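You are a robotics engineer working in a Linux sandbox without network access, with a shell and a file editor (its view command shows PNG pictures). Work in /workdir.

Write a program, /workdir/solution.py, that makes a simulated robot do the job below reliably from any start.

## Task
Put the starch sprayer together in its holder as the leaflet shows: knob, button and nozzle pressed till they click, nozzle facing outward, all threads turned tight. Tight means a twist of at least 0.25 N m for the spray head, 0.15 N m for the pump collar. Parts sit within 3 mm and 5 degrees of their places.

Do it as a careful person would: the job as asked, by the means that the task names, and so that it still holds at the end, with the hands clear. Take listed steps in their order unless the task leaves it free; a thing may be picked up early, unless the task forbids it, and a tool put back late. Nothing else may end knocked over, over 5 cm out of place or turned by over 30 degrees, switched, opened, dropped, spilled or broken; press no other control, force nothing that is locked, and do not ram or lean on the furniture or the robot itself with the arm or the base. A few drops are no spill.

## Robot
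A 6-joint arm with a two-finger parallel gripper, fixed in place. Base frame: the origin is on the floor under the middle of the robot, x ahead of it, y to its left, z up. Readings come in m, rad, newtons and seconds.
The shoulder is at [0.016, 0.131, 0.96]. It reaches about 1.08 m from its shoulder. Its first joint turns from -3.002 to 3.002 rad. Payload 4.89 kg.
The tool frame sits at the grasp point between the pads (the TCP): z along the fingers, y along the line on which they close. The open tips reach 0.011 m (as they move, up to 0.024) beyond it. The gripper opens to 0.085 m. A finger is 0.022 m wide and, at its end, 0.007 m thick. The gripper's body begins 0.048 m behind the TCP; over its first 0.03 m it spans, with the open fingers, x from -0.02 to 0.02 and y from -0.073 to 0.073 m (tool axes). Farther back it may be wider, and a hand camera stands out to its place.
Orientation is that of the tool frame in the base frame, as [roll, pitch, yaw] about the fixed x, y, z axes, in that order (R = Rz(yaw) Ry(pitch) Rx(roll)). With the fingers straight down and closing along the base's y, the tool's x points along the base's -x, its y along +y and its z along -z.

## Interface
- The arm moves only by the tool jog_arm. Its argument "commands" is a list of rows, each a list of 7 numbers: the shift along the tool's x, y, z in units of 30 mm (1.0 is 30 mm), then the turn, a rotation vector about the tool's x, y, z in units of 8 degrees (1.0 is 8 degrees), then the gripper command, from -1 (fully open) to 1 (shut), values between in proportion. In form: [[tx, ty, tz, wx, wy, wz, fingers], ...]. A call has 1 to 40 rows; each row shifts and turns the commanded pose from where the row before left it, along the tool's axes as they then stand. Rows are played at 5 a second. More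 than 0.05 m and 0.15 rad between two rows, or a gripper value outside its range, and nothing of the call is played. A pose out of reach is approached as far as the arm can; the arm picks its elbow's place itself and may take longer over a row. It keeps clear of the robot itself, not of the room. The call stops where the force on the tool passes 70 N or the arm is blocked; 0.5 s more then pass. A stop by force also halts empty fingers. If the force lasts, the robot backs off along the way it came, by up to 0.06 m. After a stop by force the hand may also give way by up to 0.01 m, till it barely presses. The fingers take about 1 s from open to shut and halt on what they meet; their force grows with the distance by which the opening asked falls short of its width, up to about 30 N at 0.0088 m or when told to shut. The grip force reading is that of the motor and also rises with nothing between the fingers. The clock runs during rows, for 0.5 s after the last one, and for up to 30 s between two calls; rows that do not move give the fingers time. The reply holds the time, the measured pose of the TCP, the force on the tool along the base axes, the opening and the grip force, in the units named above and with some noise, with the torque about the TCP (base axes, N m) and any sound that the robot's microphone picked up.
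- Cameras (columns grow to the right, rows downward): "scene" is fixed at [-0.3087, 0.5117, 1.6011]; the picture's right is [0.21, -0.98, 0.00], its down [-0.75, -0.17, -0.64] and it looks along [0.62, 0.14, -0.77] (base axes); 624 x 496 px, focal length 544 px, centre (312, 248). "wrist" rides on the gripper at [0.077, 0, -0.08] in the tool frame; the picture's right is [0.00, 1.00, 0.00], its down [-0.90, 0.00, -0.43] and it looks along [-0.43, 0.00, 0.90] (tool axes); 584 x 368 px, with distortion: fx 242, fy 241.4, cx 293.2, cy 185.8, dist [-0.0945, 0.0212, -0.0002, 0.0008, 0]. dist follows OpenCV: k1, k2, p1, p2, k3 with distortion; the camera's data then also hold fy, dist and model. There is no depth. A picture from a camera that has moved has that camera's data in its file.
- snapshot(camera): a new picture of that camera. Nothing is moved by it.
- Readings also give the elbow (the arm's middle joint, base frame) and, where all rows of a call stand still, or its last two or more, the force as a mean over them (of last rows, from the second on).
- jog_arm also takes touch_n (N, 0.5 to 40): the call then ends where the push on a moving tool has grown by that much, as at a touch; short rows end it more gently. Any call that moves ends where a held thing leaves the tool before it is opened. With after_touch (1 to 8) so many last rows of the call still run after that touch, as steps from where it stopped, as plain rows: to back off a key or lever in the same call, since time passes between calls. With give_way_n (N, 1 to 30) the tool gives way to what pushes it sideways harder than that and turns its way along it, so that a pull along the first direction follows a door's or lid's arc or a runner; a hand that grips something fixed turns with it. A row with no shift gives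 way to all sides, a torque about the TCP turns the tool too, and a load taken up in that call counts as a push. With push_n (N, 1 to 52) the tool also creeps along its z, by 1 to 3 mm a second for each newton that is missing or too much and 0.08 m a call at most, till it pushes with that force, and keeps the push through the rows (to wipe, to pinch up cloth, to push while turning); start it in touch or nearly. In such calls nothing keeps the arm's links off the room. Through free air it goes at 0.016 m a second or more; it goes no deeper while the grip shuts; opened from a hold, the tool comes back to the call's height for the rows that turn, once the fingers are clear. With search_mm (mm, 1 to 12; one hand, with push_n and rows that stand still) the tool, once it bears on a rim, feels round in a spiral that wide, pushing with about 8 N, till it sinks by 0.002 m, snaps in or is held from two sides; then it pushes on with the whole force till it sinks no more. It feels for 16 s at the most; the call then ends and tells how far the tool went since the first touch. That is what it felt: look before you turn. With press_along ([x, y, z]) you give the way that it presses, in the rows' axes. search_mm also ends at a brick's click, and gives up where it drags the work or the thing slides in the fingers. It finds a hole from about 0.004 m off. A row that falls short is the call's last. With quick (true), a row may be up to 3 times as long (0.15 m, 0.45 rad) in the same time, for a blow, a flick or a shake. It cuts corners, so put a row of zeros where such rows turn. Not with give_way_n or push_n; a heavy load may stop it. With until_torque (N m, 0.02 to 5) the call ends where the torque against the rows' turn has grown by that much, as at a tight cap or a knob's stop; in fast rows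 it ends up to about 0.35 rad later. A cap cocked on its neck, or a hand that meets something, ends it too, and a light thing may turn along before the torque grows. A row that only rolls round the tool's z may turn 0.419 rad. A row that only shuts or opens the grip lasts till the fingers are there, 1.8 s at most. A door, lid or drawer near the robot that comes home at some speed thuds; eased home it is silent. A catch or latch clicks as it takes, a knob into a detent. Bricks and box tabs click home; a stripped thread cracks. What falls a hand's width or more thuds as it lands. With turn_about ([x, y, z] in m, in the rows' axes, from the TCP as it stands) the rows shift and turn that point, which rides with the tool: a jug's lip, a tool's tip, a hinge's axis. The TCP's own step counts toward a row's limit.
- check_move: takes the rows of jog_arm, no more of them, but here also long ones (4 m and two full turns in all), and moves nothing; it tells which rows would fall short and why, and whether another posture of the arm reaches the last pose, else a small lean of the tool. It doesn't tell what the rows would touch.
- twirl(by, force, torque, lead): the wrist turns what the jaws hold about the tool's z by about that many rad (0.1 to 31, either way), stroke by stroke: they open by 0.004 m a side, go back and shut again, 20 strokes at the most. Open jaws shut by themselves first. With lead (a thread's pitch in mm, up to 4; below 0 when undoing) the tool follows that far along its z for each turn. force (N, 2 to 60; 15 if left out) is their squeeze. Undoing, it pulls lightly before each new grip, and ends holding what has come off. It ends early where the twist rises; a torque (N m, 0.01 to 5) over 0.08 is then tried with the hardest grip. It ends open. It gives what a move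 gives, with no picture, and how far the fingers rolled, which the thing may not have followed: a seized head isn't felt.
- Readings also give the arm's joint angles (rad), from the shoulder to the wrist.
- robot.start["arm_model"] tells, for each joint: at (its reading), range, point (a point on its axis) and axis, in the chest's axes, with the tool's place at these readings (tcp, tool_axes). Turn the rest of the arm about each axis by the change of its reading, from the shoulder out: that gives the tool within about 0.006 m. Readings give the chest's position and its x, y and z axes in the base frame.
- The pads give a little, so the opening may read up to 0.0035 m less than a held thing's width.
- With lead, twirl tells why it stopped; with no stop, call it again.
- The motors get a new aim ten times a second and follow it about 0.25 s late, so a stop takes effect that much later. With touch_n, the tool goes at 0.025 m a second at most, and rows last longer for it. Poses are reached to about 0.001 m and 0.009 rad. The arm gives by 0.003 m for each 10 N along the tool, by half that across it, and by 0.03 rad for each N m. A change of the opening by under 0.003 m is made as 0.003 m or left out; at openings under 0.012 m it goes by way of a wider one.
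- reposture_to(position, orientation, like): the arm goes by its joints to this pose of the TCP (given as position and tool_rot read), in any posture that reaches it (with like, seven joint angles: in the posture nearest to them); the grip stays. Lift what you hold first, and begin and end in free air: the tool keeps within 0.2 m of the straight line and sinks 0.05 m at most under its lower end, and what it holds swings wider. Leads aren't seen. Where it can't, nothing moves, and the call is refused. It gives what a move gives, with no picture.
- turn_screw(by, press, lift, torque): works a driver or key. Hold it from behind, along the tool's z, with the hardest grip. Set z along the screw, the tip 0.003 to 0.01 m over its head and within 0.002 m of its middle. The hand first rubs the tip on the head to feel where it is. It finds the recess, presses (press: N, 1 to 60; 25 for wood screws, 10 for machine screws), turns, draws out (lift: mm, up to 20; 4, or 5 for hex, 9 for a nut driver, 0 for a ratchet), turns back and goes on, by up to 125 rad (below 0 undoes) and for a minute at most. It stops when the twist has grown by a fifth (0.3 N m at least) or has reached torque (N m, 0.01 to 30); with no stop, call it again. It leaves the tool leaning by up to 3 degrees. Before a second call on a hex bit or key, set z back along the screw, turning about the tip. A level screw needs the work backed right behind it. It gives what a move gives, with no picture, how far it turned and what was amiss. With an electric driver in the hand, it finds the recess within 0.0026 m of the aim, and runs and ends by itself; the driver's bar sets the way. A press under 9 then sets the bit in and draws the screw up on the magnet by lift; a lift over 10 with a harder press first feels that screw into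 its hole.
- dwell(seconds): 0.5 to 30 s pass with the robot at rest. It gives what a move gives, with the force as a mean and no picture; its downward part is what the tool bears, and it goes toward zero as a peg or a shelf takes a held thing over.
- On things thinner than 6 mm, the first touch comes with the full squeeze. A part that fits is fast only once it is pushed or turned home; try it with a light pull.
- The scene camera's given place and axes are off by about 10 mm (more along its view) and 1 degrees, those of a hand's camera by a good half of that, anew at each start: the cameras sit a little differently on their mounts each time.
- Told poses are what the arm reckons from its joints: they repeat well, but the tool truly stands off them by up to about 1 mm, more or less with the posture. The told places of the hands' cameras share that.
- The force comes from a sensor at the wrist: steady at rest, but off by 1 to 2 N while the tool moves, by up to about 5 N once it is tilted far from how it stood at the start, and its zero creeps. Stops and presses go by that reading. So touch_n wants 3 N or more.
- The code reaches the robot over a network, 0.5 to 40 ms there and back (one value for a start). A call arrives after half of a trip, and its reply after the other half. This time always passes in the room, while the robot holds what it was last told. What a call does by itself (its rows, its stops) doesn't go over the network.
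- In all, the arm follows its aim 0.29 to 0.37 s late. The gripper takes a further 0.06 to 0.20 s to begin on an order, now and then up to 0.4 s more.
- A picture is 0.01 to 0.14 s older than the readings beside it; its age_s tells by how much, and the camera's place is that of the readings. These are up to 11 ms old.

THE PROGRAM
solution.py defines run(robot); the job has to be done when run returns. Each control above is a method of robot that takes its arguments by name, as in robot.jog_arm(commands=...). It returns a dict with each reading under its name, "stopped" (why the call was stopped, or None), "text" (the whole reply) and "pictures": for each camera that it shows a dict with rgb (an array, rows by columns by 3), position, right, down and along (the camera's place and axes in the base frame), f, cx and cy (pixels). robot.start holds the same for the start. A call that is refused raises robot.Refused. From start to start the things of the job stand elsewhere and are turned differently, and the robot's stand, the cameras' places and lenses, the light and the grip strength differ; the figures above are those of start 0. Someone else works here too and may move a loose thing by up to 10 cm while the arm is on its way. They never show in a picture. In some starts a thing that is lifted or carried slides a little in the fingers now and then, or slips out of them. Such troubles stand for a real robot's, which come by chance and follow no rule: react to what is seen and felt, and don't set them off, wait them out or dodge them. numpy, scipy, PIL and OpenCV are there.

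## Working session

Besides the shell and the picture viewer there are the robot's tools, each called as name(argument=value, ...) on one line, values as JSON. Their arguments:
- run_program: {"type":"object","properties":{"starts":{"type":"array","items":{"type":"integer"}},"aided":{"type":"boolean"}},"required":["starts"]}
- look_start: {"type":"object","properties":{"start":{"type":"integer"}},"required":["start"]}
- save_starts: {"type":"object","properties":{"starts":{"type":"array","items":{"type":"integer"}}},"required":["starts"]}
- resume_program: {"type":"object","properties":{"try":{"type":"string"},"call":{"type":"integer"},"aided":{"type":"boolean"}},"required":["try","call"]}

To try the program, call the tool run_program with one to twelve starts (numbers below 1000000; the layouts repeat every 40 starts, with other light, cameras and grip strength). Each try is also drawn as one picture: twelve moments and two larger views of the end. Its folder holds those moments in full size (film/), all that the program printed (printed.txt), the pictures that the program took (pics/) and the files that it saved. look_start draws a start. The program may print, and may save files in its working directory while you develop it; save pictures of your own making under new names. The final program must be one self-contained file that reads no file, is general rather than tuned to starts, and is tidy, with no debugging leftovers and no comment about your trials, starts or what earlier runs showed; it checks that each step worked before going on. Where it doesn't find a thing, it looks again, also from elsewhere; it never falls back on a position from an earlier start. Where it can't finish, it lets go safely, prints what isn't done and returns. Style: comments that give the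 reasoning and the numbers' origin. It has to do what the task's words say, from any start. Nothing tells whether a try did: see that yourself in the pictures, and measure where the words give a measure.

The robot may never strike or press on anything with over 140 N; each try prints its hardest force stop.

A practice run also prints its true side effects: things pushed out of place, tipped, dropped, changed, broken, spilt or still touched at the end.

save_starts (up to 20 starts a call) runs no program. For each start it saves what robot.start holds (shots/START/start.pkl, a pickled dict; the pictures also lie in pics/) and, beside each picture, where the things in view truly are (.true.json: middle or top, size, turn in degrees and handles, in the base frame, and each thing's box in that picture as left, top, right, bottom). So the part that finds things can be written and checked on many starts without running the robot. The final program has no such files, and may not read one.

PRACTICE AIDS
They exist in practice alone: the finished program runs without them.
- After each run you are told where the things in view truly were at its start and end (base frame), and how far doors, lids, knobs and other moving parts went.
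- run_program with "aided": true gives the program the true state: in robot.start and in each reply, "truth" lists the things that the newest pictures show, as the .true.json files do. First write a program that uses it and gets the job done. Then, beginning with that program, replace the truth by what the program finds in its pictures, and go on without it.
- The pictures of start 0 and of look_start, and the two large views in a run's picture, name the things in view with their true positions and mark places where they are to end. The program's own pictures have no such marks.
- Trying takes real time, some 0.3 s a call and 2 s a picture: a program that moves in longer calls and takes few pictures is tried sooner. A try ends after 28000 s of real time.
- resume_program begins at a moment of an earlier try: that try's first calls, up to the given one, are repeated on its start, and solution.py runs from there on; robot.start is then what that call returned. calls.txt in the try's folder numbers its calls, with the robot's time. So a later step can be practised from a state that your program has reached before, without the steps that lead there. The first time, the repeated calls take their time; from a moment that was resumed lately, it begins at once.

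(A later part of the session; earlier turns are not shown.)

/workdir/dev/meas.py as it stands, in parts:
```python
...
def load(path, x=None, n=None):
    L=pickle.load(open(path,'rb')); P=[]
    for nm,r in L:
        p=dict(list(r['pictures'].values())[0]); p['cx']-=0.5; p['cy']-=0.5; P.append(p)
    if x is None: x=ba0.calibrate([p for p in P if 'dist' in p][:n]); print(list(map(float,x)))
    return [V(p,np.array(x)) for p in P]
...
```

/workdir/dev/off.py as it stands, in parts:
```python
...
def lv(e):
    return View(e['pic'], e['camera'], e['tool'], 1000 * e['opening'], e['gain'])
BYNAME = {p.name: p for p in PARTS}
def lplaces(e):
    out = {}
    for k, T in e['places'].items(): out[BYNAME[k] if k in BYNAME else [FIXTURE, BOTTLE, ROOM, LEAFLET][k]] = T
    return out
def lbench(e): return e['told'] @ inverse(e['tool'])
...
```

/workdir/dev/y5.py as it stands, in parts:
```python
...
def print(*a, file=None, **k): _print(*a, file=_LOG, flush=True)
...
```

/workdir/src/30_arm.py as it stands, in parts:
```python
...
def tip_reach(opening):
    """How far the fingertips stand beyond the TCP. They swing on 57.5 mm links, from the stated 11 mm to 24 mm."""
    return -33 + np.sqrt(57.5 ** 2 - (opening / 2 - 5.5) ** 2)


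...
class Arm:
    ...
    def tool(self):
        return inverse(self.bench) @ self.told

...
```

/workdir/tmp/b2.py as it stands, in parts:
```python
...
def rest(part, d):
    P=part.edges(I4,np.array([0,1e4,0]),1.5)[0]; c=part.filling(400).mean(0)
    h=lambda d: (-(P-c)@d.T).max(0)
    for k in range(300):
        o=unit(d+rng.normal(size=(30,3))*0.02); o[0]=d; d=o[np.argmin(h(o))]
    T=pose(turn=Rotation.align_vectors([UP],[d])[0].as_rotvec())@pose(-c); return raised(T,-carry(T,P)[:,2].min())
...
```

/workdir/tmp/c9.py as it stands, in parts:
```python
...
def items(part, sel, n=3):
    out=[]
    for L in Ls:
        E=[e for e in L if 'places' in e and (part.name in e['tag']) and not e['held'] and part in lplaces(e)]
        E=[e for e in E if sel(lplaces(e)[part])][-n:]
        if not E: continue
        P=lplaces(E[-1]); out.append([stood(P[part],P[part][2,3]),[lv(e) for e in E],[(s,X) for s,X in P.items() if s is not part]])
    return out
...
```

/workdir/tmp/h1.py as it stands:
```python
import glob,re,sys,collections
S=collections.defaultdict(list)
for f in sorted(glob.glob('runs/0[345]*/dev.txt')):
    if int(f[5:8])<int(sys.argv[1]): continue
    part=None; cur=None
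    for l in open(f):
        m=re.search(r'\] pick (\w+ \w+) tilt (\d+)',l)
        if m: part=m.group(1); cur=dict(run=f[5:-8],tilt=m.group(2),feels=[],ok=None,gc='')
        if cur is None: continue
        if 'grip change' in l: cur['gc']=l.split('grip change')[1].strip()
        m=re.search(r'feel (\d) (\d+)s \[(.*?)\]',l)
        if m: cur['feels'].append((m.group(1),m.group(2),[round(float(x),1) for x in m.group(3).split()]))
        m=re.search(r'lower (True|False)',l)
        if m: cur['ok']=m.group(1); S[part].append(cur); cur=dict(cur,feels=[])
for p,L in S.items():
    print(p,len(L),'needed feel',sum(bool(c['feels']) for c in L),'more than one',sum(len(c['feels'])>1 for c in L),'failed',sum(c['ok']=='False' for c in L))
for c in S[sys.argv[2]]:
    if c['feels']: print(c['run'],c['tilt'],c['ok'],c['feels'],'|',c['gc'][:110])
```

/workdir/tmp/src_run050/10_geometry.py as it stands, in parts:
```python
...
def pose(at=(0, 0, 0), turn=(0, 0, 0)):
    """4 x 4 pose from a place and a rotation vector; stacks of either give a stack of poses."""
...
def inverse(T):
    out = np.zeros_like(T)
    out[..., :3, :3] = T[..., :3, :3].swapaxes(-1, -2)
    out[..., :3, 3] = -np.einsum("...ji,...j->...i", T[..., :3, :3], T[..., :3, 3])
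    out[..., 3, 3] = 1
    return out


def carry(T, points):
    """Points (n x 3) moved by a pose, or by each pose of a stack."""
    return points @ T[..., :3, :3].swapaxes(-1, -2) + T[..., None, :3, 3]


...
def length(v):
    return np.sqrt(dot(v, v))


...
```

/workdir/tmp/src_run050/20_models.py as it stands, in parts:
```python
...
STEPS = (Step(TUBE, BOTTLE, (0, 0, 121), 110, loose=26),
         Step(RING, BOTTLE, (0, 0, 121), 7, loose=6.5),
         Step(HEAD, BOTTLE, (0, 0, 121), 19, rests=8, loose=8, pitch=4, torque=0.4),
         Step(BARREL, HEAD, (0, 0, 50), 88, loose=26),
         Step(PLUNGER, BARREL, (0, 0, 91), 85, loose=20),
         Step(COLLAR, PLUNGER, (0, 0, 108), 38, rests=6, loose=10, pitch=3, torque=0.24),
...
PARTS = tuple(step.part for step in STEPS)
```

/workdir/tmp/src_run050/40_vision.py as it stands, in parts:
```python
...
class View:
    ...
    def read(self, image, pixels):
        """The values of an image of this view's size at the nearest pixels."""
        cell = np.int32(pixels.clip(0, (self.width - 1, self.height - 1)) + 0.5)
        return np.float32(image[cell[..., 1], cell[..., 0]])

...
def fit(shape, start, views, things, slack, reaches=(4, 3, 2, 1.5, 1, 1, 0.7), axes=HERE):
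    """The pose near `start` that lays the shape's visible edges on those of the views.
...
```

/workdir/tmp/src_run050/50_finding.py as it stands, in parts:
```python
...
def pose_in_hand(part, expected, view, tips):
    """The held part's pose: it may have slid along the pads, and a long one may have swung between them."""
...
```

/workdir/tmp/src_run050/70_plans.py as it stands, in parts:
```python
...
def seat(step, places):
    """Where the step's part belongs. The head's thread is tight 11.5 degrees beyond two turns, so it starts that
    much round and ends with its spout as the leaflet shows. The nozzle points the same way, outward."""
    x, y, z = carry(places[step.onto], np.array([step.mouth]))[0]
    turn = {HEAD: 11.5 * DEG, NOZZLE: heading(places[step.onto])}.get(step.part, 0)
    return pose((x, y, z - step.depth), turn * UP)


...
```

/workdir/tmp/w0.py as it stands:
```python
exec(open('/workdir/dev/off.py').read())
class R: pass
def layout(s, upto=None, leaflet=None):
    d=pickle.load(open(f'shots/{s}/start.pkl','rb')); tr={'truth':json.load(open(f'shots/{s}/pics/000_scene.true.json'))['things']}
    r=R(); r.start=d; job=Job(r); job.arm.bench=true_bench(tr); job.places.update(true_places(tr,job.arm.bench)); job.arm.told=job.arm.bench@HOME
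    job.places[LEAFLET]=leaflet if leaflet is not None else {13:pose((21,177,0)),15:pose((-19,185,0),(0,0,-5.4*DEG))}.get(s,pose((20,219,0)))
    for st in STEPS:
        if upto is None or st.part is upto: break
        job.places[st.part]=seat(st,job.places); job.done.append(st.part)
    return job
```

```bash
cd /workdir
cat > tmp/h2.py <<'EOF'
"""collects first insertions of a part: hover view, places, grip, tool pose just over the mouth, outcome"""
exec(open('/workdir/dev/off.py').read())
def told(r): return pose(1000*np.array(r['position']),Rotation.from_euler('xyz',r['tool_rot']).as_rotvec())
def cases(name, first=30):
    for d in sorted(glob.glob('runs/0[3456]*')):
        if int(d[5:8])<first or not os.path.exists(d+'/log.pkl') or not os.path.exists(d+'/calls.pkl') or '048_start729' in d: continue
        L=pickle.load(open(d+'/log.pkl','rb')); C=pickle.load(open(d+'/calls.pkl','rb'))
        files=sorted(glob.glob(f'{d}/pics/*_wrist.png'),key=lambda f:int(os.path.basename(f).split('_')[0])); W=[e for e in L if e['cam']=='wrist']
        if len(files)!=len(W): continue
        for e,f in zip(W,files):
            if e.get('held')==name and e['tag'].startswith('check_grip'):
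                after=[c for c in C if e['n']<c[0]<e['n']+14]; low=[k for k,c in enumerate(after) if c[2].startswith('lower')]
                if len(low)<2 or any(c[1]=='snapshot' for c in after[:low[1]]): continue
                e['told']=told(e); e['pic']['rgb']=cv2.imread(f)[:,:,::-1].copy()
                k=low[1]; rest=after[k+1:k+4]
                caught=any('search_mm' in c[3] for c in rest)
                yield d[5:],e,inverse(lbench(e))@told(after[k][4]),inverse(lbench(e))@told(rest[0][4]),caught,rest
                break
if __name__=='__main__':
    out={}
    for name in ('pump barrel','pump collar','spray head','dip tube','pump knob','thumb button','spray nozzle','pump plunger'):
        out[name]=list(cases(name)); print(name,len(out[name]),sum(c[4] for c in out[name]))
    pickle.dump(out,open('tmp/ins.pkl','wb'))
EOF
python tmp/h2.py; ls -la tmp/ins.pkl
```

```text
pump barrel 68 38
pump collar 66 40
spray head 71 14
dip tube 72 0
pump knob 62 12
thumb button 57 9
spray nozzle 56 0
pump plunger 66 2
-rw-r--r-- 1 agent agent 340576873 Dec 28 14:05 tmp/ins.pkl
```

```bash
cd /workdir; cat > tmp/h3.py <<'EOF'
exec(open('/workdir/dev/off.py').read())
D=pickle.load(open('tmp/ins.pkl','rb')); name=[k for k in D if sys.argv[1] in k][0]; part=BYNAME[name]; step=STEPS[PARTS.index(part)]
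rows=[]
for run,e,over,end,caught,rest in D[name]:
    v=lv(e); P=lplaces(e); tool=v.tool; 
    T0=pose_in_hand(part,tool@e['grip'],v,tip_reach(1000*e['opening'])); grip=inverse(tool)@T0
    home=seat(step,P); mouth=carry(P[step.onto],np.array([step.mouth]))[0]
    A=tool[:3,:3]
    d0=((over@grip)[:3,3]-mouth)  # as the program believes, from the measured pose
    things=[(s,t) for s,t in P.items() if s is not step.onto]+[(part,T0)]
    H=fit(step.onto,P[step.onto],[v],things,(1.5,1.5,.01,.01,.01,1),(3,2,1.5,1,1,.7)); m1=carry(H,np.array([step.mouth]))[0]
    T1=fit(part,T0,[v],[],(1,.5,.01,1.5,1.5,.01),(2,1.5,1,1,.7),tool); g1=inverse(tool)@T1
    dh=m1-mouth; df=(over@g1)[:3,3]-(over@grip)[:3,3]
    t=lambda d: (d*(1,1,0))@A
    rows.append((caught,*t(d0)[:2],*t(dh)[:2],*t(df)[:2],*t(d0-dh+df)[:2],*t(d0-dh)[:2],run))
rows.sort(key=lambda r:np.hypot(r[7],r[8]))
if len(sys.argv)>2:
  for r in rows: print('X' if r[0] else '.','pose %5.1f %5.1f | head %5.1f %5.1f | foot %5.1f %5.1f | total %5.1f %5.1f'%r[1:9],r[-1])
R=np.array([r[:-1] for r in rows],float); c=R[:,0]>0
def auc(x): return np.mean(x[c][:,None]>x[~c][None])
print(name,len(R),c.sum(),'AUC pose %.2f pose+head %.2f total %.2f pose+foot %.2f'%(auc(length(R[:,1:3])),auc(length(R[:,9:11])),auc(length(R[:,7:9])),auc(length(R[:,1:3]+R[:,5:7]))))
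print('mean',R.mean(0).round(2),'\nstd',R.std(0).round(2),'\nmean passed',R[~c].mean(0).round(2),'\nstd passed',R[~c].std(0).round(2))
EOF
python tmp/h3.py barrel v
```

```text
X pose  -0.1  -0.2 | head  -0.3  -0.1 | foot  -0.2   0.0 | total  -0.0  -0.1 034_start330
. pose   0.2  -0.3 | head   0.4  -0.0 | foot   0.3   0.2 | total   0.2  -0.1 039_start423
X pose   0.4   0.4 | head   0.3   0.1 | foot   0.2  -0.4 | total   0.2  -0.0 039_start429
. pose   0.0  -0.1 | head  -0.1  -0.1 | foot   0.1  -0.2 | total   0.1  -0.2 041_start609
X pose  -0.1  -0.2 | head   0.1  -0.1 | foot   0.4  -0.2 | total   0.2  -0.3 048_start738
. pose  -0.4  -0.1 | head  -0.3   0.1 | foot   0.5   0.2 | total   0.4   0.0 047_start641
X pose   0.0   0.3 | head  -0.2   0.0 | foot   0.1   0.1 | total   0.3   0.3 030_start301
X pose  -0.0   0.4 | head  -0.5   0.1 | foot  -0.0  -0.4 | total   0.5  -0.1 045_start726
. pose  -0.3   0.1 | head  -0.0  -0.1 | foot  -0.1   0.1 | total  -0.4   0.3 041_start611
X pose  -0.2   0.1 | head  -0.2   0.3 | foot   0.4  -0.1 | total   0.4  -0.3 046_start720
X pose   0.1  -0.2 | head   0.2   0.1 | foot   0.3  -0.3 | total   0.3  -0.5 052_start775
. pose  -0.3   0.7 | head  -0.6   0.2 | foot   0.1   0.0 | total   0.4   0.5 045_start735
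. pose   0.1   0.2 | head   0.0  -0.2 | foot   0.6  -0.3 | total   0.6   0.1 045_start729
X pose  -0.7  -0.1 | head   0.2  -0.1 | foot   0.3   0.2 | total  -0.6   0.3 047_start729
. pose   0.4   0.2 | head  -0.3  -0.3 | foot  -0.1  -0.3 | total   0.6   0.2 041_start606
. pose  -0.3   0.3 | head  -0.3  -0.1 | foot   0.6  -0.2 | total   0.6   0.2 041_start634
. pose  -1.2   0.8 | head  -0.6   0.1 | foot  -0.0  -0.2 | total  -0.5   0.5 030_start324
X pose  -0.1  -0.1 | head   0.2   0.4 | foot   0.8  -0.0 | total   0.5  -0.6 044_start732
. pose   0.6  -0.3 | head  -0.0   0.0 | foot   0.0   0.0 | total   0.7  -0.4 041_start628
. pose   0.2   0.1 | head  -0.3   0.3 | foot   0.1  -0.4 | total   0.6  -0.6 040_start557
X pose   0.3  -0.3 | head  -0.2  -0.0 | foot  -0.1  -0.4 | total   0.5  -0.7 040_start532
. pose  -0.4   0.9 | head   0.1  -0.2 | foot  -0.4  -1.0 | total  -0.8   0.1 040_start513
. pose   0.1  -0.2 | head  -0.4  -0.4 | foot   0.3  -0.1 | total   0.9   0.1 046_start738
X pose   0.5   0.3 | head  -0.6  -0.1 | foot  -0.3  -0.9 | total   0.8  -0.4 040_start544
. pose  -0.2  -0.8 | head  -0.3  -0.1 | foot  -0.3  -0.3 | total  -0.2  -0.9 040_start507
. pose   0.1   0.7 | head  -0.4  -0.1 | foot   0.1  -0.1 | total   0.6   0.7 048_start650
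. pose   0.1  -0.4 | head  -0.0  -0.3 | foot   0.6  -0.4 | total   0.7  -0.5 048_start641
. pose  -0.2  -0.2 | head  -0.9   0.2 | foot   0.1   0.0 | total   0.8  -0.4 045_start720
X pose   0.4   0.9 | head  -0.3   0.6 | foot   0.3  -0.5 | total   0.9  -0.2 034_start337
. pose  -0.0   0.4 | head  -0.4  -0.3 | foot  -0.3   0.2 | total   0.1   0.9 041_start621
X pose   0.4   0.1 | head  -0.2  -0.2 | foot   0.3  -0.1 | total   0.9   0.2 030_start283
. pose   0.6  -0.0 | head  -0.3   0.2 | foot  -0.1  -0.3 | total   0.8  -0.5 048_start644
X pose   0.6   0.4 | head  -0.3  -0.2 | foot  -0.1  -0.1 | total   0.9   0.5 048_start657
X pose  -0.9   0.2 | head  -0.2  -0.2 | foot   0.2   0.4 | total  -0.6   0.9 040_start563
X pose   0.9   0.3 | head  -0.2  -0.1 | foot  -0.0  -0.6 | total   1.1  -0.1 030_start296
X pose  -0.3  -0.6 | head  -0.2   0.2 | foot   0.3  -0.3 | total   0.2  -1.1 030_start307
X pose   0.3  -0.1 | head  -0.5   0.0 | foot   0.3   0.2 | total   1.1   0.0 040_start515
. pose   0.5   0.1 | head  -0.2  -0.4 | foot   0.4  -0.3 | total   1.1   0.2 040_start526
X pose   0.7  -0.3 | head  -0.4  -0.0 | foot  -0.5  -0.7 | total   0.6  -1.0 041_start625
X pose  -0.9  -0.6 | head  -0.4  -0.0 | foot   0.4  -0.6 | total  -0.1  -1.1 030_start294
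. pose   0.2  -0.7 | head  -0.0   0.2 | foot   0.4  -0.1 | total   0.6  -1.0 034_start345
. pose  -0.1  -0.1 | head  -0.3   0.4 | foot   0.5  -0.4 | total   0.7  -0.9 040_start538
X pose  -0.8  -0.9 | head  -0.1   0.3 | foot   0.3   0.1 | total  -0.5  -1.0 039_start424
X pose   0.7   0.0 | head  -0.1   0.1 | foot  -0.1   1.0 | total   0.8   0.8 040_start501
X pose   0.5  -0.3 | head  -0.6   0.1 | foot  -0.0  -0.1 | total   1.1  -0.5 041_start602
X pose  -0.5  -0.8 | head  -0.4  -0.3 | foot   0.4  -0.7 | total   0.3  -1.2 046_start729
. pose   0.9  -0.0 | head  -0.3  -0.2 | foot  -0.0   0.2 | total   1.2   0.4 047_start738
X pose  -0.3  -0.4 | head   0.3   0.7 | foot   0.2  -0.1 | total  -0.4  -1.2 040_start550
X pose  -1.3   0.2 | head  -0.3   0.6 | foot   0.0  -0.5 | total  -0.9  -0.9 047_start653
X pose   0.9  -0.3 | head   0.1   0.4 | foot  -0.1  -0.4 | total   0.8  -1.1 047_start735
X pose   0.8  -0.5 | head   0.1   0.3 | foot  -0.3  -0.4 | total   0.4  -1.3 047_start646
. pose   0.5  -0.6 | head  -0.6   0.1 | foot   0.0  -0.0 | total   1.1  -0.7 039_start418
. pose   0.6  -0.1 | head  -0.3   0.0 | foot   0.5  -0.2 | total   1.3  -0.4 039_start420
X pose  -0.1   1.5 | head  -0.3   0.1 | foot   0.3  -0.1 | total   0.5   1.3 046_start733
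X pose  -0.9  -0.2 | head  -0.3   0.6 | foot  -0.2  -0.5 | total  -0.8  -1.2 039_start419
X pose   0.6  -0.6 | head  -0.4  -0.1 | foot   0.4  -0.2 | total   1.4  -0.7 041_start617
X pose  -0.5  -0.4 | head  -1.0   0.1 | foot   0.0  -0.9 | total   0.5  -1.5 045_start738
. pose   0.7   0.3 | head  -0.3   0.3 | foot   0.5  -0.1 | total   1.6  -0.1 030_start312
X pose   1.1   0.6 | head  -0.2  -0.0 | foot   0.2  -0.4 | total   1.6   0.3 041_start640
. pose   0.8  -0.3 | head  -0.2   0.1 | foot   0.5  -0.3 | total   1.5  -0.7 039_start431
X pose   1.4   0.6 | head   0.0   0.2 | foot   0.1   0.4 | total   1.5   0.8 039_start422
. pose   0.8  -0.1 | head  -0.7  -0.3 | foot   0.2  -0.5 | total   1.7  -0.2 046_start726
. pose   0.8  -1.0 | head  -0.6  -0.1 | foot   0.0  -0.1 | total   1.4  -1.0 041_start636
X pose   1.3   0.4 | head  -0.3  -0.2 | foot  -0.1   0.2 | total   1.5   0.9 044_start735
. pose   0.5  -0.4 | head  -1.0  -0.1 | foot   0.3  -0.0 | total   1.8  -0.3 030_start319
X pose  -0.2  -1.0 | head  -0.9   0.2 | foot   0.2  -0.5 | total   0.9  -1.7 052_start773
X pose   0.2  -1.2 | head  -0.1   0.7 | foot   0.2  -0.1 | total   0.5  -2.0 041_start579
X pose   1.2  -1.0 | head  -0.7   0.1 | foot   0.4  -0.2 | total   2.3  -1.2 039_start433
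pump barrel 68 38 AUC pose 0.65 pose+head 0.59 total 0.59 pose+foot 0.61
mean [ 0.56  0.16 -0.06 -0.27  0.05  0.16 -0.19  0.58 -0.3   0.42 -0.11] 
std [0.5  0.58 0.5  0.29 0.25 0.27 0.33 0.67 0.69 0.65 0.59] 
mean passed [ 0.    0.18 -0.04 -0.31 -0.04  0.19 -0.15  0.67 -0.15  0.48  0.  ] 
std passed [0.   0.46 0.44 0.28 0.21 0.28 0.25 0.63 0.5  0.55 0.5 ]
```

```bash
cd /workdir && wc -l src/* && cat build.sh && cat src/70*
```

```text
   271 src/10_geometry.py
   122 src/20_models.py
   169 src/30_arm.py
   227 src/40_vision.py
   197 src/50_finding.py
   395 src/60_cell.py
   262 src/70_plans.py
   463 src/80_job.py
  2106 total
#!/bin/bash
# build.sh [extra dev files]: solution.py = the sources, then any dev files
cd /workdir; cat src/*.py "$@" > solution.py; python -m py_compile solution.py && wc -l solution.py


# ---------------------------------------------------------------- choosing how to take a part and put it down
# Costs have no unit: 1 is about as unwelcome as a 30 degree tilt of the hand, or 4 mm of room instead of plenty.

LIFT = 60  # with the way back along the fingers, enough to draw the plunger out of the rack


@dataclass
class Grasp:
    tool: np.ndarray  # the tool's pose in the part's axes
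    width: float
    opening: float  # of the jaws on the way in
    back: float  # the length of that way, along the fingers
    cost: float


@dataclass
class Goals:
    """Poses in which a part may be let go, what each costs, and from how high it has to be lowered there."""
    poses: np.ndarray
    costs: np.ndarray
    lowered: float


def squared(part, T):
    """A round part's pose spun so that its y axis lies level, or along the bench's if it stands on end."""
    if not part.round:
        return T
    return T @ about("z", np.arctan2(T[2, 1], T[2, 0]) if abs(T[2, 2]) < 0.999 else -heading(T) * np.sign(T[2, 2]))


def tried(tools, failed):
    """How often each tool pose, or one much like it, has come to nothing. What has failed is tried otherwise."""
    return sum((length((tools - tool)[:, :3, 3]) < 8) & (angle_between(tools, tool) < 25 * DEG) for tool in failed)


def ways_to_hold(part, hold, T, failed):
    """Tool poses in the part's axes for one hold on the part at T, cheapest first, and their costs."""
    side, tilt, bite, aside, flip = grid(np.arange(0, 360, 10) * DEG, np.arange(-180, 180, 10) * DEG,
                                         (3, 5, 8, 12), (0, -4, 4, -7, 7, -9, 9), (0, np.pi) if hold.shift else (0,))
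    contact = about("z", side) @ pose((0, hold.shift, hold.height))
    G = (contact @ DOWN @ about("y", tilt) @ along("x", aside) @ along("z", bite - tip_reach(hold.width))
         @ about("z", flip))
    # Best is a grip from straight above, with level jaws, centred on the pads and near the part's middle.
    slant, slope = lean(T @ G @ DOWN), np.abs((T @ G)[:, 2, 1])
    lever = length(((T @ contact)[:, :3, 3] - carry(T, part.middle[None]))[:, :2])
    costs = (np.abs(tilt) / (45 * DEG) + (np.abs(tilt) > DEG) + (slant / (35 * DEG)) ** 2 + 6 * slope
             + np.abs(bite - hold.bite) / 4 + np.abs(aside) / 3 + lever / 25 + 0.5 * part.holds.index(hold))
    costs += 3 * tried(T @ G, failed)
    fine = (slant < 72 * DEG) & (slope < 0.4)
    if hold.shift:  # the inner pad bridges the ring only with both its corners in
        fine &= (aside == 0) & (bite * np.cos(tilt) - 11 * np.abs(np.sin(tilt)) > 2)
    order = [k for k in np.argsort(costs, kind="stable") if fine[k]]
    return G[order], costs[order]


def strain(arm, tools):
    """The cost of a wrist near the end of its roll, which is at 3.05 rad."""
    return 2 * ramp(np.abs(arm.joints(tools)[..., 5]), 2.6, 3)


def workable(up):
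    """Whether, with "up" lying like this in the tool's axes, the fingers neither point up nor close from below."""
    return (up[..., 2] < 0.1) & (np.abs(up[..., 1]) < 0.4)


def placing(arm, grip, width, goals, things):
    """The cheapest way to bring a part, held at `grip` in the tool frame, to one of the goals:
    its cost, the tool's pose there and the opening that lets go. None if there is none."""
    tools = goals.poses @ inverse(grip)
    slant = lean(tools @ DOWN)
    costs = goals.costs + (slant / (45 * DEG)) ** 2 + strain(arm, tools)
    costs += 0.15 * np.abs(arm.joints(tools) - arm.joints(arm.tool)).sum(1)
    costs[~workable(tools[:, 2, :3])] = np.inf
    opening = width + 7  # the pads give 3.5 mm, and as much again frees the part
    # Tool poses, the jaws' opening there, the least room that will do, and how much more room is worth.
    checks = [(tools, width, 0.3, 0), (tools, opening, 0.3, 1), (raised(tools, goals.lowered / 2), width, 2, 1),
              (raised(tools, goals.lowered), width, 4, 1), (tools @ along("z", -30), opening, 4, 1)]
    for poses, jaws, least, weight in checks:
        left = np.flatnonzero(costs < np.inf)
        if not len(left):
            return None
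        gaps = in_batches(partial(arm.gap, opening=jaws, things=things), poses[left])
        costs[left] += np.where(gaps > least, weight * 2 / (np.abs(gaps) + 1), np.inf)
    chosen = np.argmin(costs)
    return (costs[chosen], tools[chosen], opening) if costs[chosen] < np.inf else None


def way_in_costs(arm, part, T, G, width, openings, back, things, lifted):
    """For each of the openings, what it costs to reach each of the grasps G, close on the part and lift it out."""
    centres, radii = hand_balls(width)
    fine = clearance(carry(G, centres), radii, [(part, HERE)]) > -1.3  # only the pads' give may overlap the part
    if not part.round:  # a pad that meets a spout or handle turns the part
        fine &= clearance(carry(G, centres), radii, [(Shape(*part.solids[1:]), HERE)]) > 1.5
    fine[fine] = arm.gap(T @ G[fine], width, things) > 1
    stages = ((0, 0), (10, 0), (back, 0), (back, 30), (back, LIFT))  # back along the fingers, then up
    tools = np.array([raised(T @ G[fine] @ along("z", -out), up) for out, up in stages])
    load = clearance(carry(tools @ inverse(G[fine]), part.skin), 0, things)
    free = (load.min(0) > load[0].clip(max=0) - 1.5) | (not lifted)  # it may touch whatever it stands on or in
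    gaps = np.zeros((len(openings), len(G)))
    fine[fine] = free
    for k, opening in enumerate(openings):
        gaps[k, fine] = arm.gap(tools[:, free], opening, things + [(part, T)]).min(0)
    return np.where(gaps > 1, 4 / gaps.clip(min=1) + strain(arm, T @ G), np.inf)


def choose_grasp(arm, part, T, goals, things, failed=(), lifted=True):
    """A cheap grasp on the part at T from which it can be brought to one of the goals, or None."""
    chosen, enough, ends = None, np.inf, {}
    ups = np.unique(goals.poses[:, 2, :3].round(3), axis=0)
    for back, hold in ((back, hold) for back in (25, 80) for hold in part.holds):  # the long way is for under things
        if chosen and chosen.back < back:
            break
        G, costs = ways_to_hold(part, hold, T, failed)
        fits = workable(ups @ G[:, :3, :3]).any(1)
        G, costs = G[fits], costs[fits]
        for first in range(0, len(G), 72):
            if costs[first] > enough:
                break
            batch, openings = slice(first, first + 72), hold.width + np.array([18, 11, 6])
            options = costs[batch] + way_in_costs(arm, part, T, G[batch], hold.width, openings, back, things, lifted)
            for k in np.argsort(options.min(0))[:12]:
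                cost, tool = options[:, k].min(), G[first + k]
                if cost > (chosen.cost if chosen else 1e9):
                    break
                key = np.round(inverse(tool)[:3, 2 * part.round:] + 0.001, 1).tobytes()  # a round part's spin is free
                if key not in ends:
                    ends[key] = placing(arm, inverse(tool), hold.width, goals, things)
                end = ends[key]
                if end and (not chosen or cost + end[0] < chosen.cost):
                    chosen = Grasp(tool, hold.width, openings[np.argmin(options[:, k])], back, cost + end[0])
                    enough = costs[first + k] + 0.4 * (chosen.cost - costs[first + k])  # others will hardly do better
    return chosen


def seat(step, places):
    """Where the step's part belongs. The head's thread is tight 11.5 degrees beyond two turns, so it starts that
    much round and ends with its spout as the leaflet shows. The nozzle points the same way, outward."""
    x, y, z = carry(places[step.onto], np.array([step.mouth]))[0]
    turn = {HEAD: 11.5 * DEG, NOZZLE: heading(places[step.onto])}.get(step.part, 0)
    return pose((x, y, z - step.depth), turn * UP)


def seat_goals(step, places):
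    """The part over its seat: the lower the better, and a round one spun any way."""
    lowest = 0 if step.clicks else step.rests
    height, spin = grid(np.linspace(lowest, step.loose, 14 if step.loose > lowest else 1),
                        np.arange(0, 360, 15) * DEG if step.part.round else [0])
    return Goals(raised(seat(step, places), height) @ about("z", spin), (0.6 if step.clicks else 0.2) * height,
                 step.depth + 15)


def bench_goals(part, tip, things, random):
    """Poses, tipped by this angle, at the roomiest spots of the bench's free front. Slanted fingers reach under a
    small part, so one that won't topple may be let go a little over the bench. Which way a lying part points is left
    to chance: most ways allow the next grip, but put down as it lay it would be no better off."""
    spots = np.column_stack(grid(np.arange(-160, 161, 20.0), np.arange(-290, -129, 20.0), [20]))
    room = clearance(spots[:, None], 0, [(shape, T) for shape, T in things if shape is not ROOM], 130)
    spots = spots[peaks(room - length(spots - (0, -220, 20)) / 10 + 50, spots, 90, 2)]
    turn, spin = grid(np.arange(0, 360, 20) * DEG, np.arange(0, 360, 10) * DEG if np.sin(tip) > 0.01 else [0])
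    poses = (pose(spots)[:, None] @ about("z", turn) @ about("y", tip) @ about("z", spin) @ pose(-part.middle))
    poses = poses.reshape(-1, 4, 4)
    poses = raised(poses, -carry(poses, part.skin)[..., 2].min(1))
    height = carry(poses, part.middle[None])[:, 0, 2]
    falls = np.array([0.0] if tip == 0 and part in (TUBE, BARREL, PLUNGER, BUTTON) else [0, 3, 6, 10, 14])
    costs = (height - height.min()) / 4 + falls[:, None] / 3  # the lower it lies, the surer it stays
    costs += 1.5 * length(poses[:, :3, 2] - about("z", random.uniform(0, 2 * np.pi))[:3, 0]) * np.sin(tip)
    return Goals(raised(poses, falls[:, None]).reshape(-1, 4, 4), costs.ravel(), 30)


def open_ways(part, T, things):
    """Level directions in which the part can be moved, each with how far it can go, and a cost: the less room it
    leads to for a hand over the part, the more."""
    ways = about("z", np.arange(0, 360, 15) * DEG)[:, :3, 0]
    walls = [(BOUNDS if shape is ROOM else shape, at) for shape, at in things]
    shifts = np.multiply.outer(np.arange(10, 115, 15.0), ways)[:, :, None]
    body = carry(T, part.flesh)
    free = np.cumprod(clearance(body + shifts, 0, walls) > min(0, clearance(body, 0, walls) - 1), 0)
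    column = carry(T, part.middle[None]) + np.outer((0, 50, 100), UP)  # up to the head's handle
    room = np.sum(free * clearance(column + shifts, 0, walls, 70), 0)
    return [(ways[k], 15 * free[:, k].sum(), 12 * (1 - room[k] / room.max()))
            for k in peaks(room - 0.3 * room.max(), ways, 0.2, 8)]


def fingertips(turns, opening):
    """The corners of one finger's end, or of both when shut, from the TCP for each of the tool's orientations."""
    across = (opening / 2 if opening else -7, opening / 2 + 7)
    return carry(turns, np.column_stack(grid((-11, 11), across, [tip_reach(opening)])))


def from_behind(part, T, way, opening):
    """Tool poses with a fingertip low down behind the part, the longest strokes that are of use, and costs."""
    behind, aside, bearing, tilt, spin = grid((4, 12), (0, -8, 8, -14, 14), np.arange(0, 360, 30) * DEG,
                                              np.r_[0, 5, 10:61:10] * DEG, np.arange(0, 360, 15) * DEG)
    turns = about("z", bearing) @ about("y", tilt) @ about("z", spin) @ DOWN
    tips, skin, middle = fingertips(turns, opening), carry(T, part.skin), carry(T, part.middle[None])[0]
    places = middle - tips.mean(1) + np.outer(aside, np.cross(UP, way))
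    places += np.outer((skin @ way).min() - behind - (tips @ way).max(1) - places @ way, way)
    places[:, 2] = 0.6 * middle[2] + 0.4 * skin[:, 2].min() - tips[..., 2].min(1)  # under its middle, lest it jam
    corner = np.diff(np.sort(tips @ way)[:, -2:])[:, 0]  # a corner that leads lets the part slip off
    return pose(places) @ turns, behind + 70, tilt / (20 * DEG) + np.abs(aside) / 4 + behind / 5 + corner / 4


def on_its_back(part, T, way, opening):
    """Tool poses with the fingertips on top of the part, the longest strokes that roll it along, and costs."""
    middle = carry(T, part.middle[None])[0]
    body = middle + np.column_stack(grid(np.arange(-20, 21.0), np.arange(-20, 21.0), np.arange(0, 56.0)))
    body = body[part.distance(carry(inverse(T), body)) < 0.3]
    back = body[np.argmax(body[:, 2] - 0.3 * length((body - middle)[:, :2]))]
    # A rolling part goes half as fast as the tips, so they start as far behind its back as they can.
    behind, aslant, tilt, spin = grid((4, 8, 12, 18), np.arange(-45, 46, 15) * DEG, np.arange(0, 51, 10) * DEG,
                                      np.arange(0, 360, 15) * DEG)
    turns = about("z", np.arctan2(way[1], way[0]) + aslant) @ about("y", tilt) @ about("z", spin) @ DOWN
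    tips = fingertips(turns, opening)
    places = back - tips.mean(1)
    places += np.outer(back @ way - behind - (tips @ way).min(1) - places @ way, way)
    places[:, 2] = back[2] - tips[..., 2].min(1)
    costs = tilt / (15 * DEG) + np.abs(aslant) / (20 * DEG) + np.abs(np.sin(2 * spin))
    # The tips have no better hold on it than the bench has, so this does little unless the part can roll that way.
    rolls = part.round * abs(T[:3, 2] @ np.cross(way, UP))
    return pose(places) @ turns, 2 * behind + 6, costs + 16 - 12 * rolls ** 2


def way_to(tool):
    """The stops on the way in to a tight place, from outside along the fingers, to 8 mm over the tool's pose."""
    return [raised(tool, 8) @ along("z", -back) for back in (90, 60, 30, 0)]


def drawing_out(arm, part, T, things, failed, before):
    """For a part that lies too near something to be gripped: where the tool starts, its stroke towards the open, the
    jaws' opening, and whether they are to bear on the part. None if the hand has no room even for that.
    It is loath to undo the stroke `before`, lest the part be pushed to and fro."""
    if carry(T, part.skin)[:, 2].max() > 90:  # on or in the bottle, it would drag that along; or it stands tall
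        return None
    chosen, enough = None, np.inf
    # One finger of the open hand reaches 42 mm farther under something than the shut ones do.
    manners = ((from_behind, WIDEST), (from_behind, 0), (on_its_back, 0))
    for (way, run, cost), (manner, opening) in product(open_ways(part, T, things), manners):
        tools, strokes, costs = manner(part, T, way, opening)
        strokes = strokes.clip(max=run + 10.0)
        costs += cost + strain(arm, tools) + 3 * tried(tools, failed) + 7 * (way @ before < 0) - strokes / 10
        gaps = np.full(len(tools), np.inf)

        def room(poses, obstacles):
            """The hand's clearance at those of the poses that are still in the running."""
            left, found = (gaps > 1.5) & (costs < enough), np.zeros(len(tools))
            if left.any():
                found[left] = in_batches(partial(arm.gap, opening=opening, things=obstacles), poses[left])
            return found

        stops = way_to(tools)
        for poses in [tools, *stops, *(raised(stops[0], height) for height in (30, 60, 90, 120))]:
            gaps = np.minimum(gaps, room(poses, things + [(part, T)] * (manner is from_behind)))
        along_way = [pose(np.outer(strokes.clip(max=far), way)) @ tools for far in range(10, 91, 10)]
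        free = np.cumprod([np.minimum(room(at, things), room(raised(at, 8), things)) > 1.5 for at in along_way], 0)
        reach = np.minimum(strokes, 10 * free.sum(0))
        costs = np.where(free[1], costs + (strokes - reach) / 10 + 6 / gaps.clip(min=1), np.inf)
        k = np.argmin(costs)
        if costs[k] < enough:
            chosen, enough = (tools[k], reach[k] * way, opening, manner is on_its_back), costs[k]
    return chosen
```

```bash
cd /workdir && sed -n 1,330p src/80*
```

```text
# ---------------------------------------------------------------- the job

FIRM = 30  # N, the most that a push fit needs


class Job(Cell):
    """The handling and fitting of the parts."""

    def __init__(self, robot):
        super().__init__(robot)
        self.fast = set()  # parts whose click was heard or whose tightness was felt
        self.presses = []  # the forces that the part in work was pressed with since it was set in place
        self.aims = 0  # how often the nozzle was turned on its peg
        self.misses = 0  # grips that have failed since the last good one
        self.stroke = np.zeros(3)  # the last one that was to draw a part into the open
        self.failed = []  # tool poses of grips and strokes that came to nothing
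        self.doubted = []  # places where the last look before a grip failed; found there again, a part is there

    # -- handling

    def approach(self, goal, step, touch=5):
        """The last stretch, gently and in stages, since each stage takes out the drift of the one before.
        False if the hand or its load touched something."""
        return all(self.move(stage, step, touch_n=touch) for stage in self.arm.between(self.arm.tool, goal, 22, 1))

    def back_off(self, distance=30):
        self.arm.shift(-distance * self.arm.tool[:3, 2], step=15)

    def pick(self, part, grasp, lifted=True):
        """Takes the part, and checks by the jaws' opening that it is held as planned."""
        arm = self.arm
        self.failed.append(self.places[part] @ grasp.tool)  # till it has worked
        self.misses += 1
        arm.jaws(grasp.opening)
        self.travel(self.failed[-1] @ along("z", -grasp.back))
        # Someone may have moved it while the arm was on its way.
        T, view = self.places[part], self.look()
        confirmed = any(length(T[:3, 3] - other) < 2 for other in self.doubted)
        if view.sees(carry(T, part.flesh), self.things(part)).mean() > 0.5 and not confirmed:
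            seen = self.settled(part, T, [view])
            if self.quality(part, seen, [view]) < 0.7 * PLAUSIBLE or length(seen[:3, 3] - T[:3, 3]) > 5:
                self.views = []
                self.doubted.append(T[:3, 3])
                raise Trouble(f"the {part.name} is not under the hand as expected")
            T = self.places[part] = pose((seen[:3, 3] - T[:3, 3]) * (1, 1, 0)) @ T
        tool = T @ grasp.tool
        self.move(tool @ along("z", 5 - grasp.back))
        self.views = []
        if not self.approach(tool, 5) and length(tool[:3, 3] - arm.tool[:3, 3]) > 1.5:
            self.back_off(grasp.back)
            raise Trouble(f"the fingers met something on their way to the {part.name}")
        shut = max(0, grasp.width - SQUEEZE - 1)
        arm.jaws(shut)
        if not -4.5 < arm.opening - grasp.width < 2:  # the pads give by up to 3.5 mm
            width = arm.opening
            arm.jaws(grasp.opening)
            self.back_off(grasp.back)
            self.unsure.add(part)
            if width < shut + 2:  # on nothing
                self.refuted[part].append(carry(T, part.middle[None])[0])
            raise Trouble(f"the jaws shut to {width:.0f} mm on the {part.name}, not to {grasp.width:.0f} mm")
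        self.failed.pop()
        self.misses, self.stroke = 0, np.zeros(3)
        self.held, self.width = part, arm.opening
        self.likeliest[part].append(T)
        self.grip = inverse(arm.tool) @ self.places.pop(part)
        self.grip[1, 3] = inverse(grasp.tool)[1, 3]  # closing has centred it
        if lifted:
            self.move(tool @ along("z", -grasp.back), 12)
            if clearance(carry(arm.tool @ self.grip, part.skin), 0, self.things()) < 10:
                self.move(raised(tool @ along("z", -grasp.back), LIFT), 20)

    def check_grip(self):
        """Looks how the part sits in the fingers now, since it may have slid on the way."""
        tool = self.arm.tool
        self.grip = inverse(tool) @ pose_in_hand(self.held, tool @ self.grip, self.look(), tip_reach(self.width))

    def plan(self, goals):
        """The tool's pose that brings the held part to the best of the goals, and the opening to let go there."""
        plan = placing(self.arm, self.grip, self.width, goals, self.things())
        if plan is None:
            raise Trouble(f"as it sits in the hand, the {self.held.name} can't be put there")
        return plan[1:]

    def over(self, goals):
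        """Brings the held part over the best of the goals, and gives the plan for it."""
        for checked in (False, True):  # once to get there, once more to allow for how it then sits in the hand
            tool, opening = self.plan(goals)
            above = raised(tool, goals.lowered - max(0, (tool @ self.grip)[2, 3] - goals.poses[:, 2, 3].min()))
            if checked and angle_between(above, self.arm.tool) < 20 * DEG:
                self.move(above)
            else:
                self.travel(above)
            if not checked:
                self.check_grip()
        return tool, opening

    def let_go(self, opening):
        part, self.held = self.held, None
        self.places[part] = self.arm.tool @ self.grip
        self.arm.jaws(opening)
        self.back_off()
        self.views = []

    def put_down(self, goals):
        """Sets the held part down by touch. It may roll or topple, so its pose is in doubt afterwards."""
        part = self.held
        tool, opening = self.over(goals)
        self.move(raised(tool, 10))
        self.approach(raised(tool, -1), 2)
        self.let_go(opening)
        self.unsure.add(part)

    def restage(self, part, may_clear=True):
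        """Puts a part down where there is room, as near upright as it can be brought; or clears what is in its way."""
        T, things = self.places[part], self.things(part)
        for tip in (0, 90 * DEG, 180 * DEG):
            goals = bench_goals(part, tip, things, self.random)
            grasp = choose_grasp(self.arm, part, T, goals, things, self.failed)
            if grasp:
                print(f"moving the {part.name} to a free spot")
                self.pick(part, grasp)
                self.put_down(goals)
                return
        neighbours = [other for other in self.loose() if other in self.places and other is not part and may_clear]
        for other in sorted(neighbours, key=lambda other: length(self.places[other][:3, 3] - T[:3, 3]))[:3]:
            things = self.things(part, other)
            if choose_grasp(self.arm, part, T, bench_goals(part, min(lean(T), 90 * DEG), things, self.random), things):
                self.inspect(other)
                return self.restage(other, False)
        self.draw_out(part)

    def draw_out(self, part):
        """Moves a part towards the open with the fingertips, from behind or resting lightly on it."""
        arm = self.arm
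        plan = drawing_out(arm, part, self.places[part], self.things(part), self.failed, self.stroke)
        if plan is None:
            raise Trouble(f"the hand can't get at the {part.name}")
        print(f"drawing the {part.name} into the open")
        tool, stroke, opening, bears = plan
        self.stroke = stroke
        outside, *_, over = way_to(tool)
        self.failed.append(tool)  # which only matters if the part stays where it is
        arm.jaws(opening)
        self.travel(outside)
        self.views = []
        self.unsure.add(part)
        if self.approach(over, 5):
            if bears:
                self.approach(raised(tool, -8), 1.5, touch=3)
                arm.shift(stroke, step=3, push_n=4, press_along=(-arm.tool[2, :3]).tolist())
            elif self.approach(tool, 3):
                arm.shift(stroke, step=2, touch_n=5)  # slowly, so that a round part doesn't roll far
            moved = (arm.tool - tool)[:3, 3] * (1, 1, 0)
            self.places[part] = pose(moved * (0.5 if bears else 0.85)) @ self.places[part]
            arm.shift((over - arm.tool)[2, 3] * UP - 3 * unit(stroke), step=5)
            if self.route(HOME):
                return
            self.move(over, 8)  # the way in is known to be clear
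        self.move(outside, 12)

    def make_room(self):
        """The head, once on, overhangs the holder. Moves away the parts that it would shield."""
        built = {shape: T for shape, T in self.places.items() if shape not in self.loose()}
        for step in STEPS[len(self.done):]:
            T = self.places.get(step.part)
            if HEAD in built and T is not None and length(T[:2, 3]) < 140:
                grasp = choose_grasp(self.arm, step.part, T, seat_goals(step, built), list(built.items()))
                if grasp is None or grasp.cost > 7:  # a plain grip costs 2 to 6
                    self.inspect(step.part)
                    self.restage(step.part)
            built[step.part] = seat(step, built)

    # -- fitting

    def ease(self, zero):
        """Takes a downward push off, so that the arm doesn't spring forward when the jaws open."""
        self.arm.shift(UP * max(0.5, self.arm.force[2] - zero - 2) / STIFFNESS, rest=2)

    def push(self, limit, floor, zero):
        """Presses down in small steps till there is a click, `limit` newtons are reached or the tool is down at
        `floor`. Gives the force that it came to."""
        arm, clicks = self.arm, self.arm.clicks
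        for _ in range(int(arm.tool[2, 3] - floor + limit)):  # ample for the way down and for the arm's give
            if arm.clicks > clicks or arm.force[2] - zero >= limit or arm.tool[2, 3] <= floor:
                break
            arm.shift(-1.5 * UP, rest=2)
            self.slipped()
        return arm.force[2] - zero

    def sunk(self, step, T):
        """How deep a long part at T already sticks in its mouth, however aslant; 0 if it doesn't."""
        mouth = carry(inverse(T) @ seat(step, self.places), UP[None] * step.depth)[0]
        return mouth[2] if step.depth > 50 and length(mouth[:2]) < 12 and mouth[2] > 12 and lean(T) < 45 * DEG else 0

    def lower(self, step, aim, end, short, zero):
        """Lowers the held part from `short` to `end` mm over its seat, where the tool would be at `aim`.
        The head and the collar have only 0.5 mm of play, so on a rim it feels its way. True if it got there."""
        arm, clicks = self.arm, self.arm.clicks
        near = step.rests - 2 if step.perches else max(end, step.rests) + 2.5

        def there():
            return arm.tool[2, 3] - aim[2, 3] < near or arm.clicks > clicks

        for radius in (4, 6, 4, 4):
            for _ in range(2):  # the joints stop up to a millimetre short; the second go takes that out
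                self.move(raised(aim, short + 3), 3)
            # The arm stops 0.35 s after a touch. At 1 mm a row the push stays under the 9 N that swing a part
            # round between the pads.
            self.approach(raised(aim, max(end - 1, step.rests - 2)), 1, touch=4)
            if step.perches:  # only a push tells its bore from its rim; 12 N don't yet slide it in the pads
                self.push(12, aim[2, 3] + near - 1, zero)
                if not there():
                    self.ease(zero)
            caught = arm.tool[2, 3]
            if not there():
                arm.feel(radius)
                self.slipped()
            if there():
                return True
            short = (arm.tool - aim)[2, 3]
            if arm.tool[2, 3] < caught - 2:  # past one rim and on the next
                aim = pose((arm.tool - aim)[:3, 3] * (1, 1, 0)) @ aim
            elif radius == 6 and short > step.depth - 2:  # still outside: the aim is farther off than a spiral reaches
                break
            arm.shift(4 * UP)
        return False

    def insert(self, step):
        """Puts the held part in its place, presses it there if it is to click, and lets go."""
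        arm, part, goals, home = self.arm, step.part, seat_goals(step, self.places), seat(step, self.places)
        for _ in range(2):
            sunk = self.sunk(step, arm.tool @ self.grip)
            # One that sticks in its mouth is only set upright: drawn out aslant, it would hook and lift the bottle.
            tool, opening = self.plan(goals) if sunk else self.over(goals)
            end = (tool @ self.grip - home)[2, 3]  # how far over its seat it is to be let go
            arm.shift((0, 0, 0), rest=3)
            zero, clicks = arm.force[2], arm.clicks
            if self.lower(step, raised(tool, -end), end, step.depth - sunk, zero):
                break
            short = (arm.tool @ self.grip - home)[2, 3]
            if self.sunk(step, arm.tool @ self.grip):
                self.let_go(opening)
                raise Trouble(f"the {part.name} sticks {short:.0f} mm over its seat")
            # If it met the rim early, it has slid down in the fingers by that much, which one picture hardly shows.
            self.grip = inverse(arm.tool) @ raised(arm.tool @ self.grip, min(0, step.depth - short))
            arm.shift(UP * max(12, step.depth + 15 - short), step=8)
        else:
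            raise Trouble(f"the {part.name} catches {short:.0f} mm over its seat")
        if step.clicks and arm.clicks == clicks:  # where the fingers have no room to follow it home, they stop short
            self.push(FIRM, tool[2, 3] - (4 if end < 1 else 1), zero)
        self.ease(zero)
        self.let_go(opening)
        if step.clicks and arm.clicks > clicks:
            self.fast.add(part)
        if step.perches and part not in self.fast:
            self.unsure.add(part)
        else:
            self.places[part] = raised(home, step.rests * (not step.clicks))

    def from_above(self, point, opening, width, turns=np.arange(0, 360, 10) * DEG):
        """Brings the fingers straight down to 20 mm over the point. Gives the tool's pose with the tips at it once
        they are `width` apart."""
        tools = pose(point + UP * tip_reach(width)) @ about("z", turns) @ DOWN
        gaps = self.arm.gap(raised(tools, 2), opening, self.things())
        tool = tools[np.argmin(np.abs(self.arm.joints(tools)[:, 5]) + 20 / gaps.clip(min=0.01))]
        self.arm.jaws(opening)
        self.travel(raised(tool, 25))
        self.move(raised(tool, 20))
        self.views = []
        return tool

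    def around(self, part, **options):
        """Brings the open jaws down round a part that stands in its place. False if they met something."""
        hold = part.holds[0]
        tips = carry(self.places[part], UP[None] * (hold.height - hold.bite))[0]
        return self.approach(self.from_above(tips, hold.width + 12, hold.width, **options), 5)

    def screw(self, step):
        """Turns the part tight. One that was tight while still high is cocked, and is first turned back."""
        arm, part = self.arm, step.part
        turn = 2 * np.pi * (step.rests / step.pitch + 0.5)  # its whole thread, and half a turn to spare
        if self.around(part):
            height = arm.tool[2, 3]
            if part in self.fast:
                self.fast.remove(part)
                arm.twirl(by=-turn, force=30, lead=-step.pitch)
            else:
                arm.twirl(by=turn, force=20, torque=step.torque, lead=step.pitch)
                if "torque" in arm.stopped:
                    self.fast.add(part)
            self.places[part] = raised(self.places[part], arm.tool[2, 3] - height)
        arm.jaws(part.holds[0].width + 14)
        self.back_off()

    def press(self, step):
        """Presses a part that is already started with the fingertips. Gives how far over its seat it stayed."""
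        arm, part = self.arm, step.part
        high = (self.places[part] - seat(step, self.places))[2, 3]
        opening = 16 if part in (TUBE, RING) else 0  # to span their bores
        tool = self.from_above(carry(self.places[part], UP[None] * part.high[2])[0], opening, opening)
        self.move(raised(tool, 11), 5)
        arm.shift((0, 0, 0), rest=3)
        zero, clicks = arm.force[2], arm.clicks
        self.approach(raised(tool, -1), 1.5)
        self.presses.append(self.push(FIRM if step.clicks else 6, tool[2, 3] - step.depth - 4, zero))
        if arm.clicks > clicks:
            self.fast.add(part)
        elif step.clicks:  # it may have been pushed askew
            self.unsure.add(part)
        left = high + (arm.tool - tool)[2, 3]
        self.ease(zero)
        self.back_off()
        self.places[part] = raised(self.places[part], -high)
        return left

    def seat_ring(self, step):
        """Feels whether the ring is down: its edges run so close to the neck's that pictures don't tell.
        If one side is up on the rim, 7 mm higher, jaws that close to under its 40 mm just over the rim ease it off."""
        self.places[RING] = seat(step, self.places)
        if self.press(step) < 3.5:
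            return True
        print("the sealing ring lies on the rim")
        tips = carry(self.places[BOTTLE], np.array([step.mouth]))[0] + 2 * UP
        for turn in (0, np.pi / 2):
            if self.approach(self.from_above(tips, 58, 37, turn + np.array([0, np.pi])), 5):
                self.arm.jaws(37)
            self.arm.jaws(58)
```

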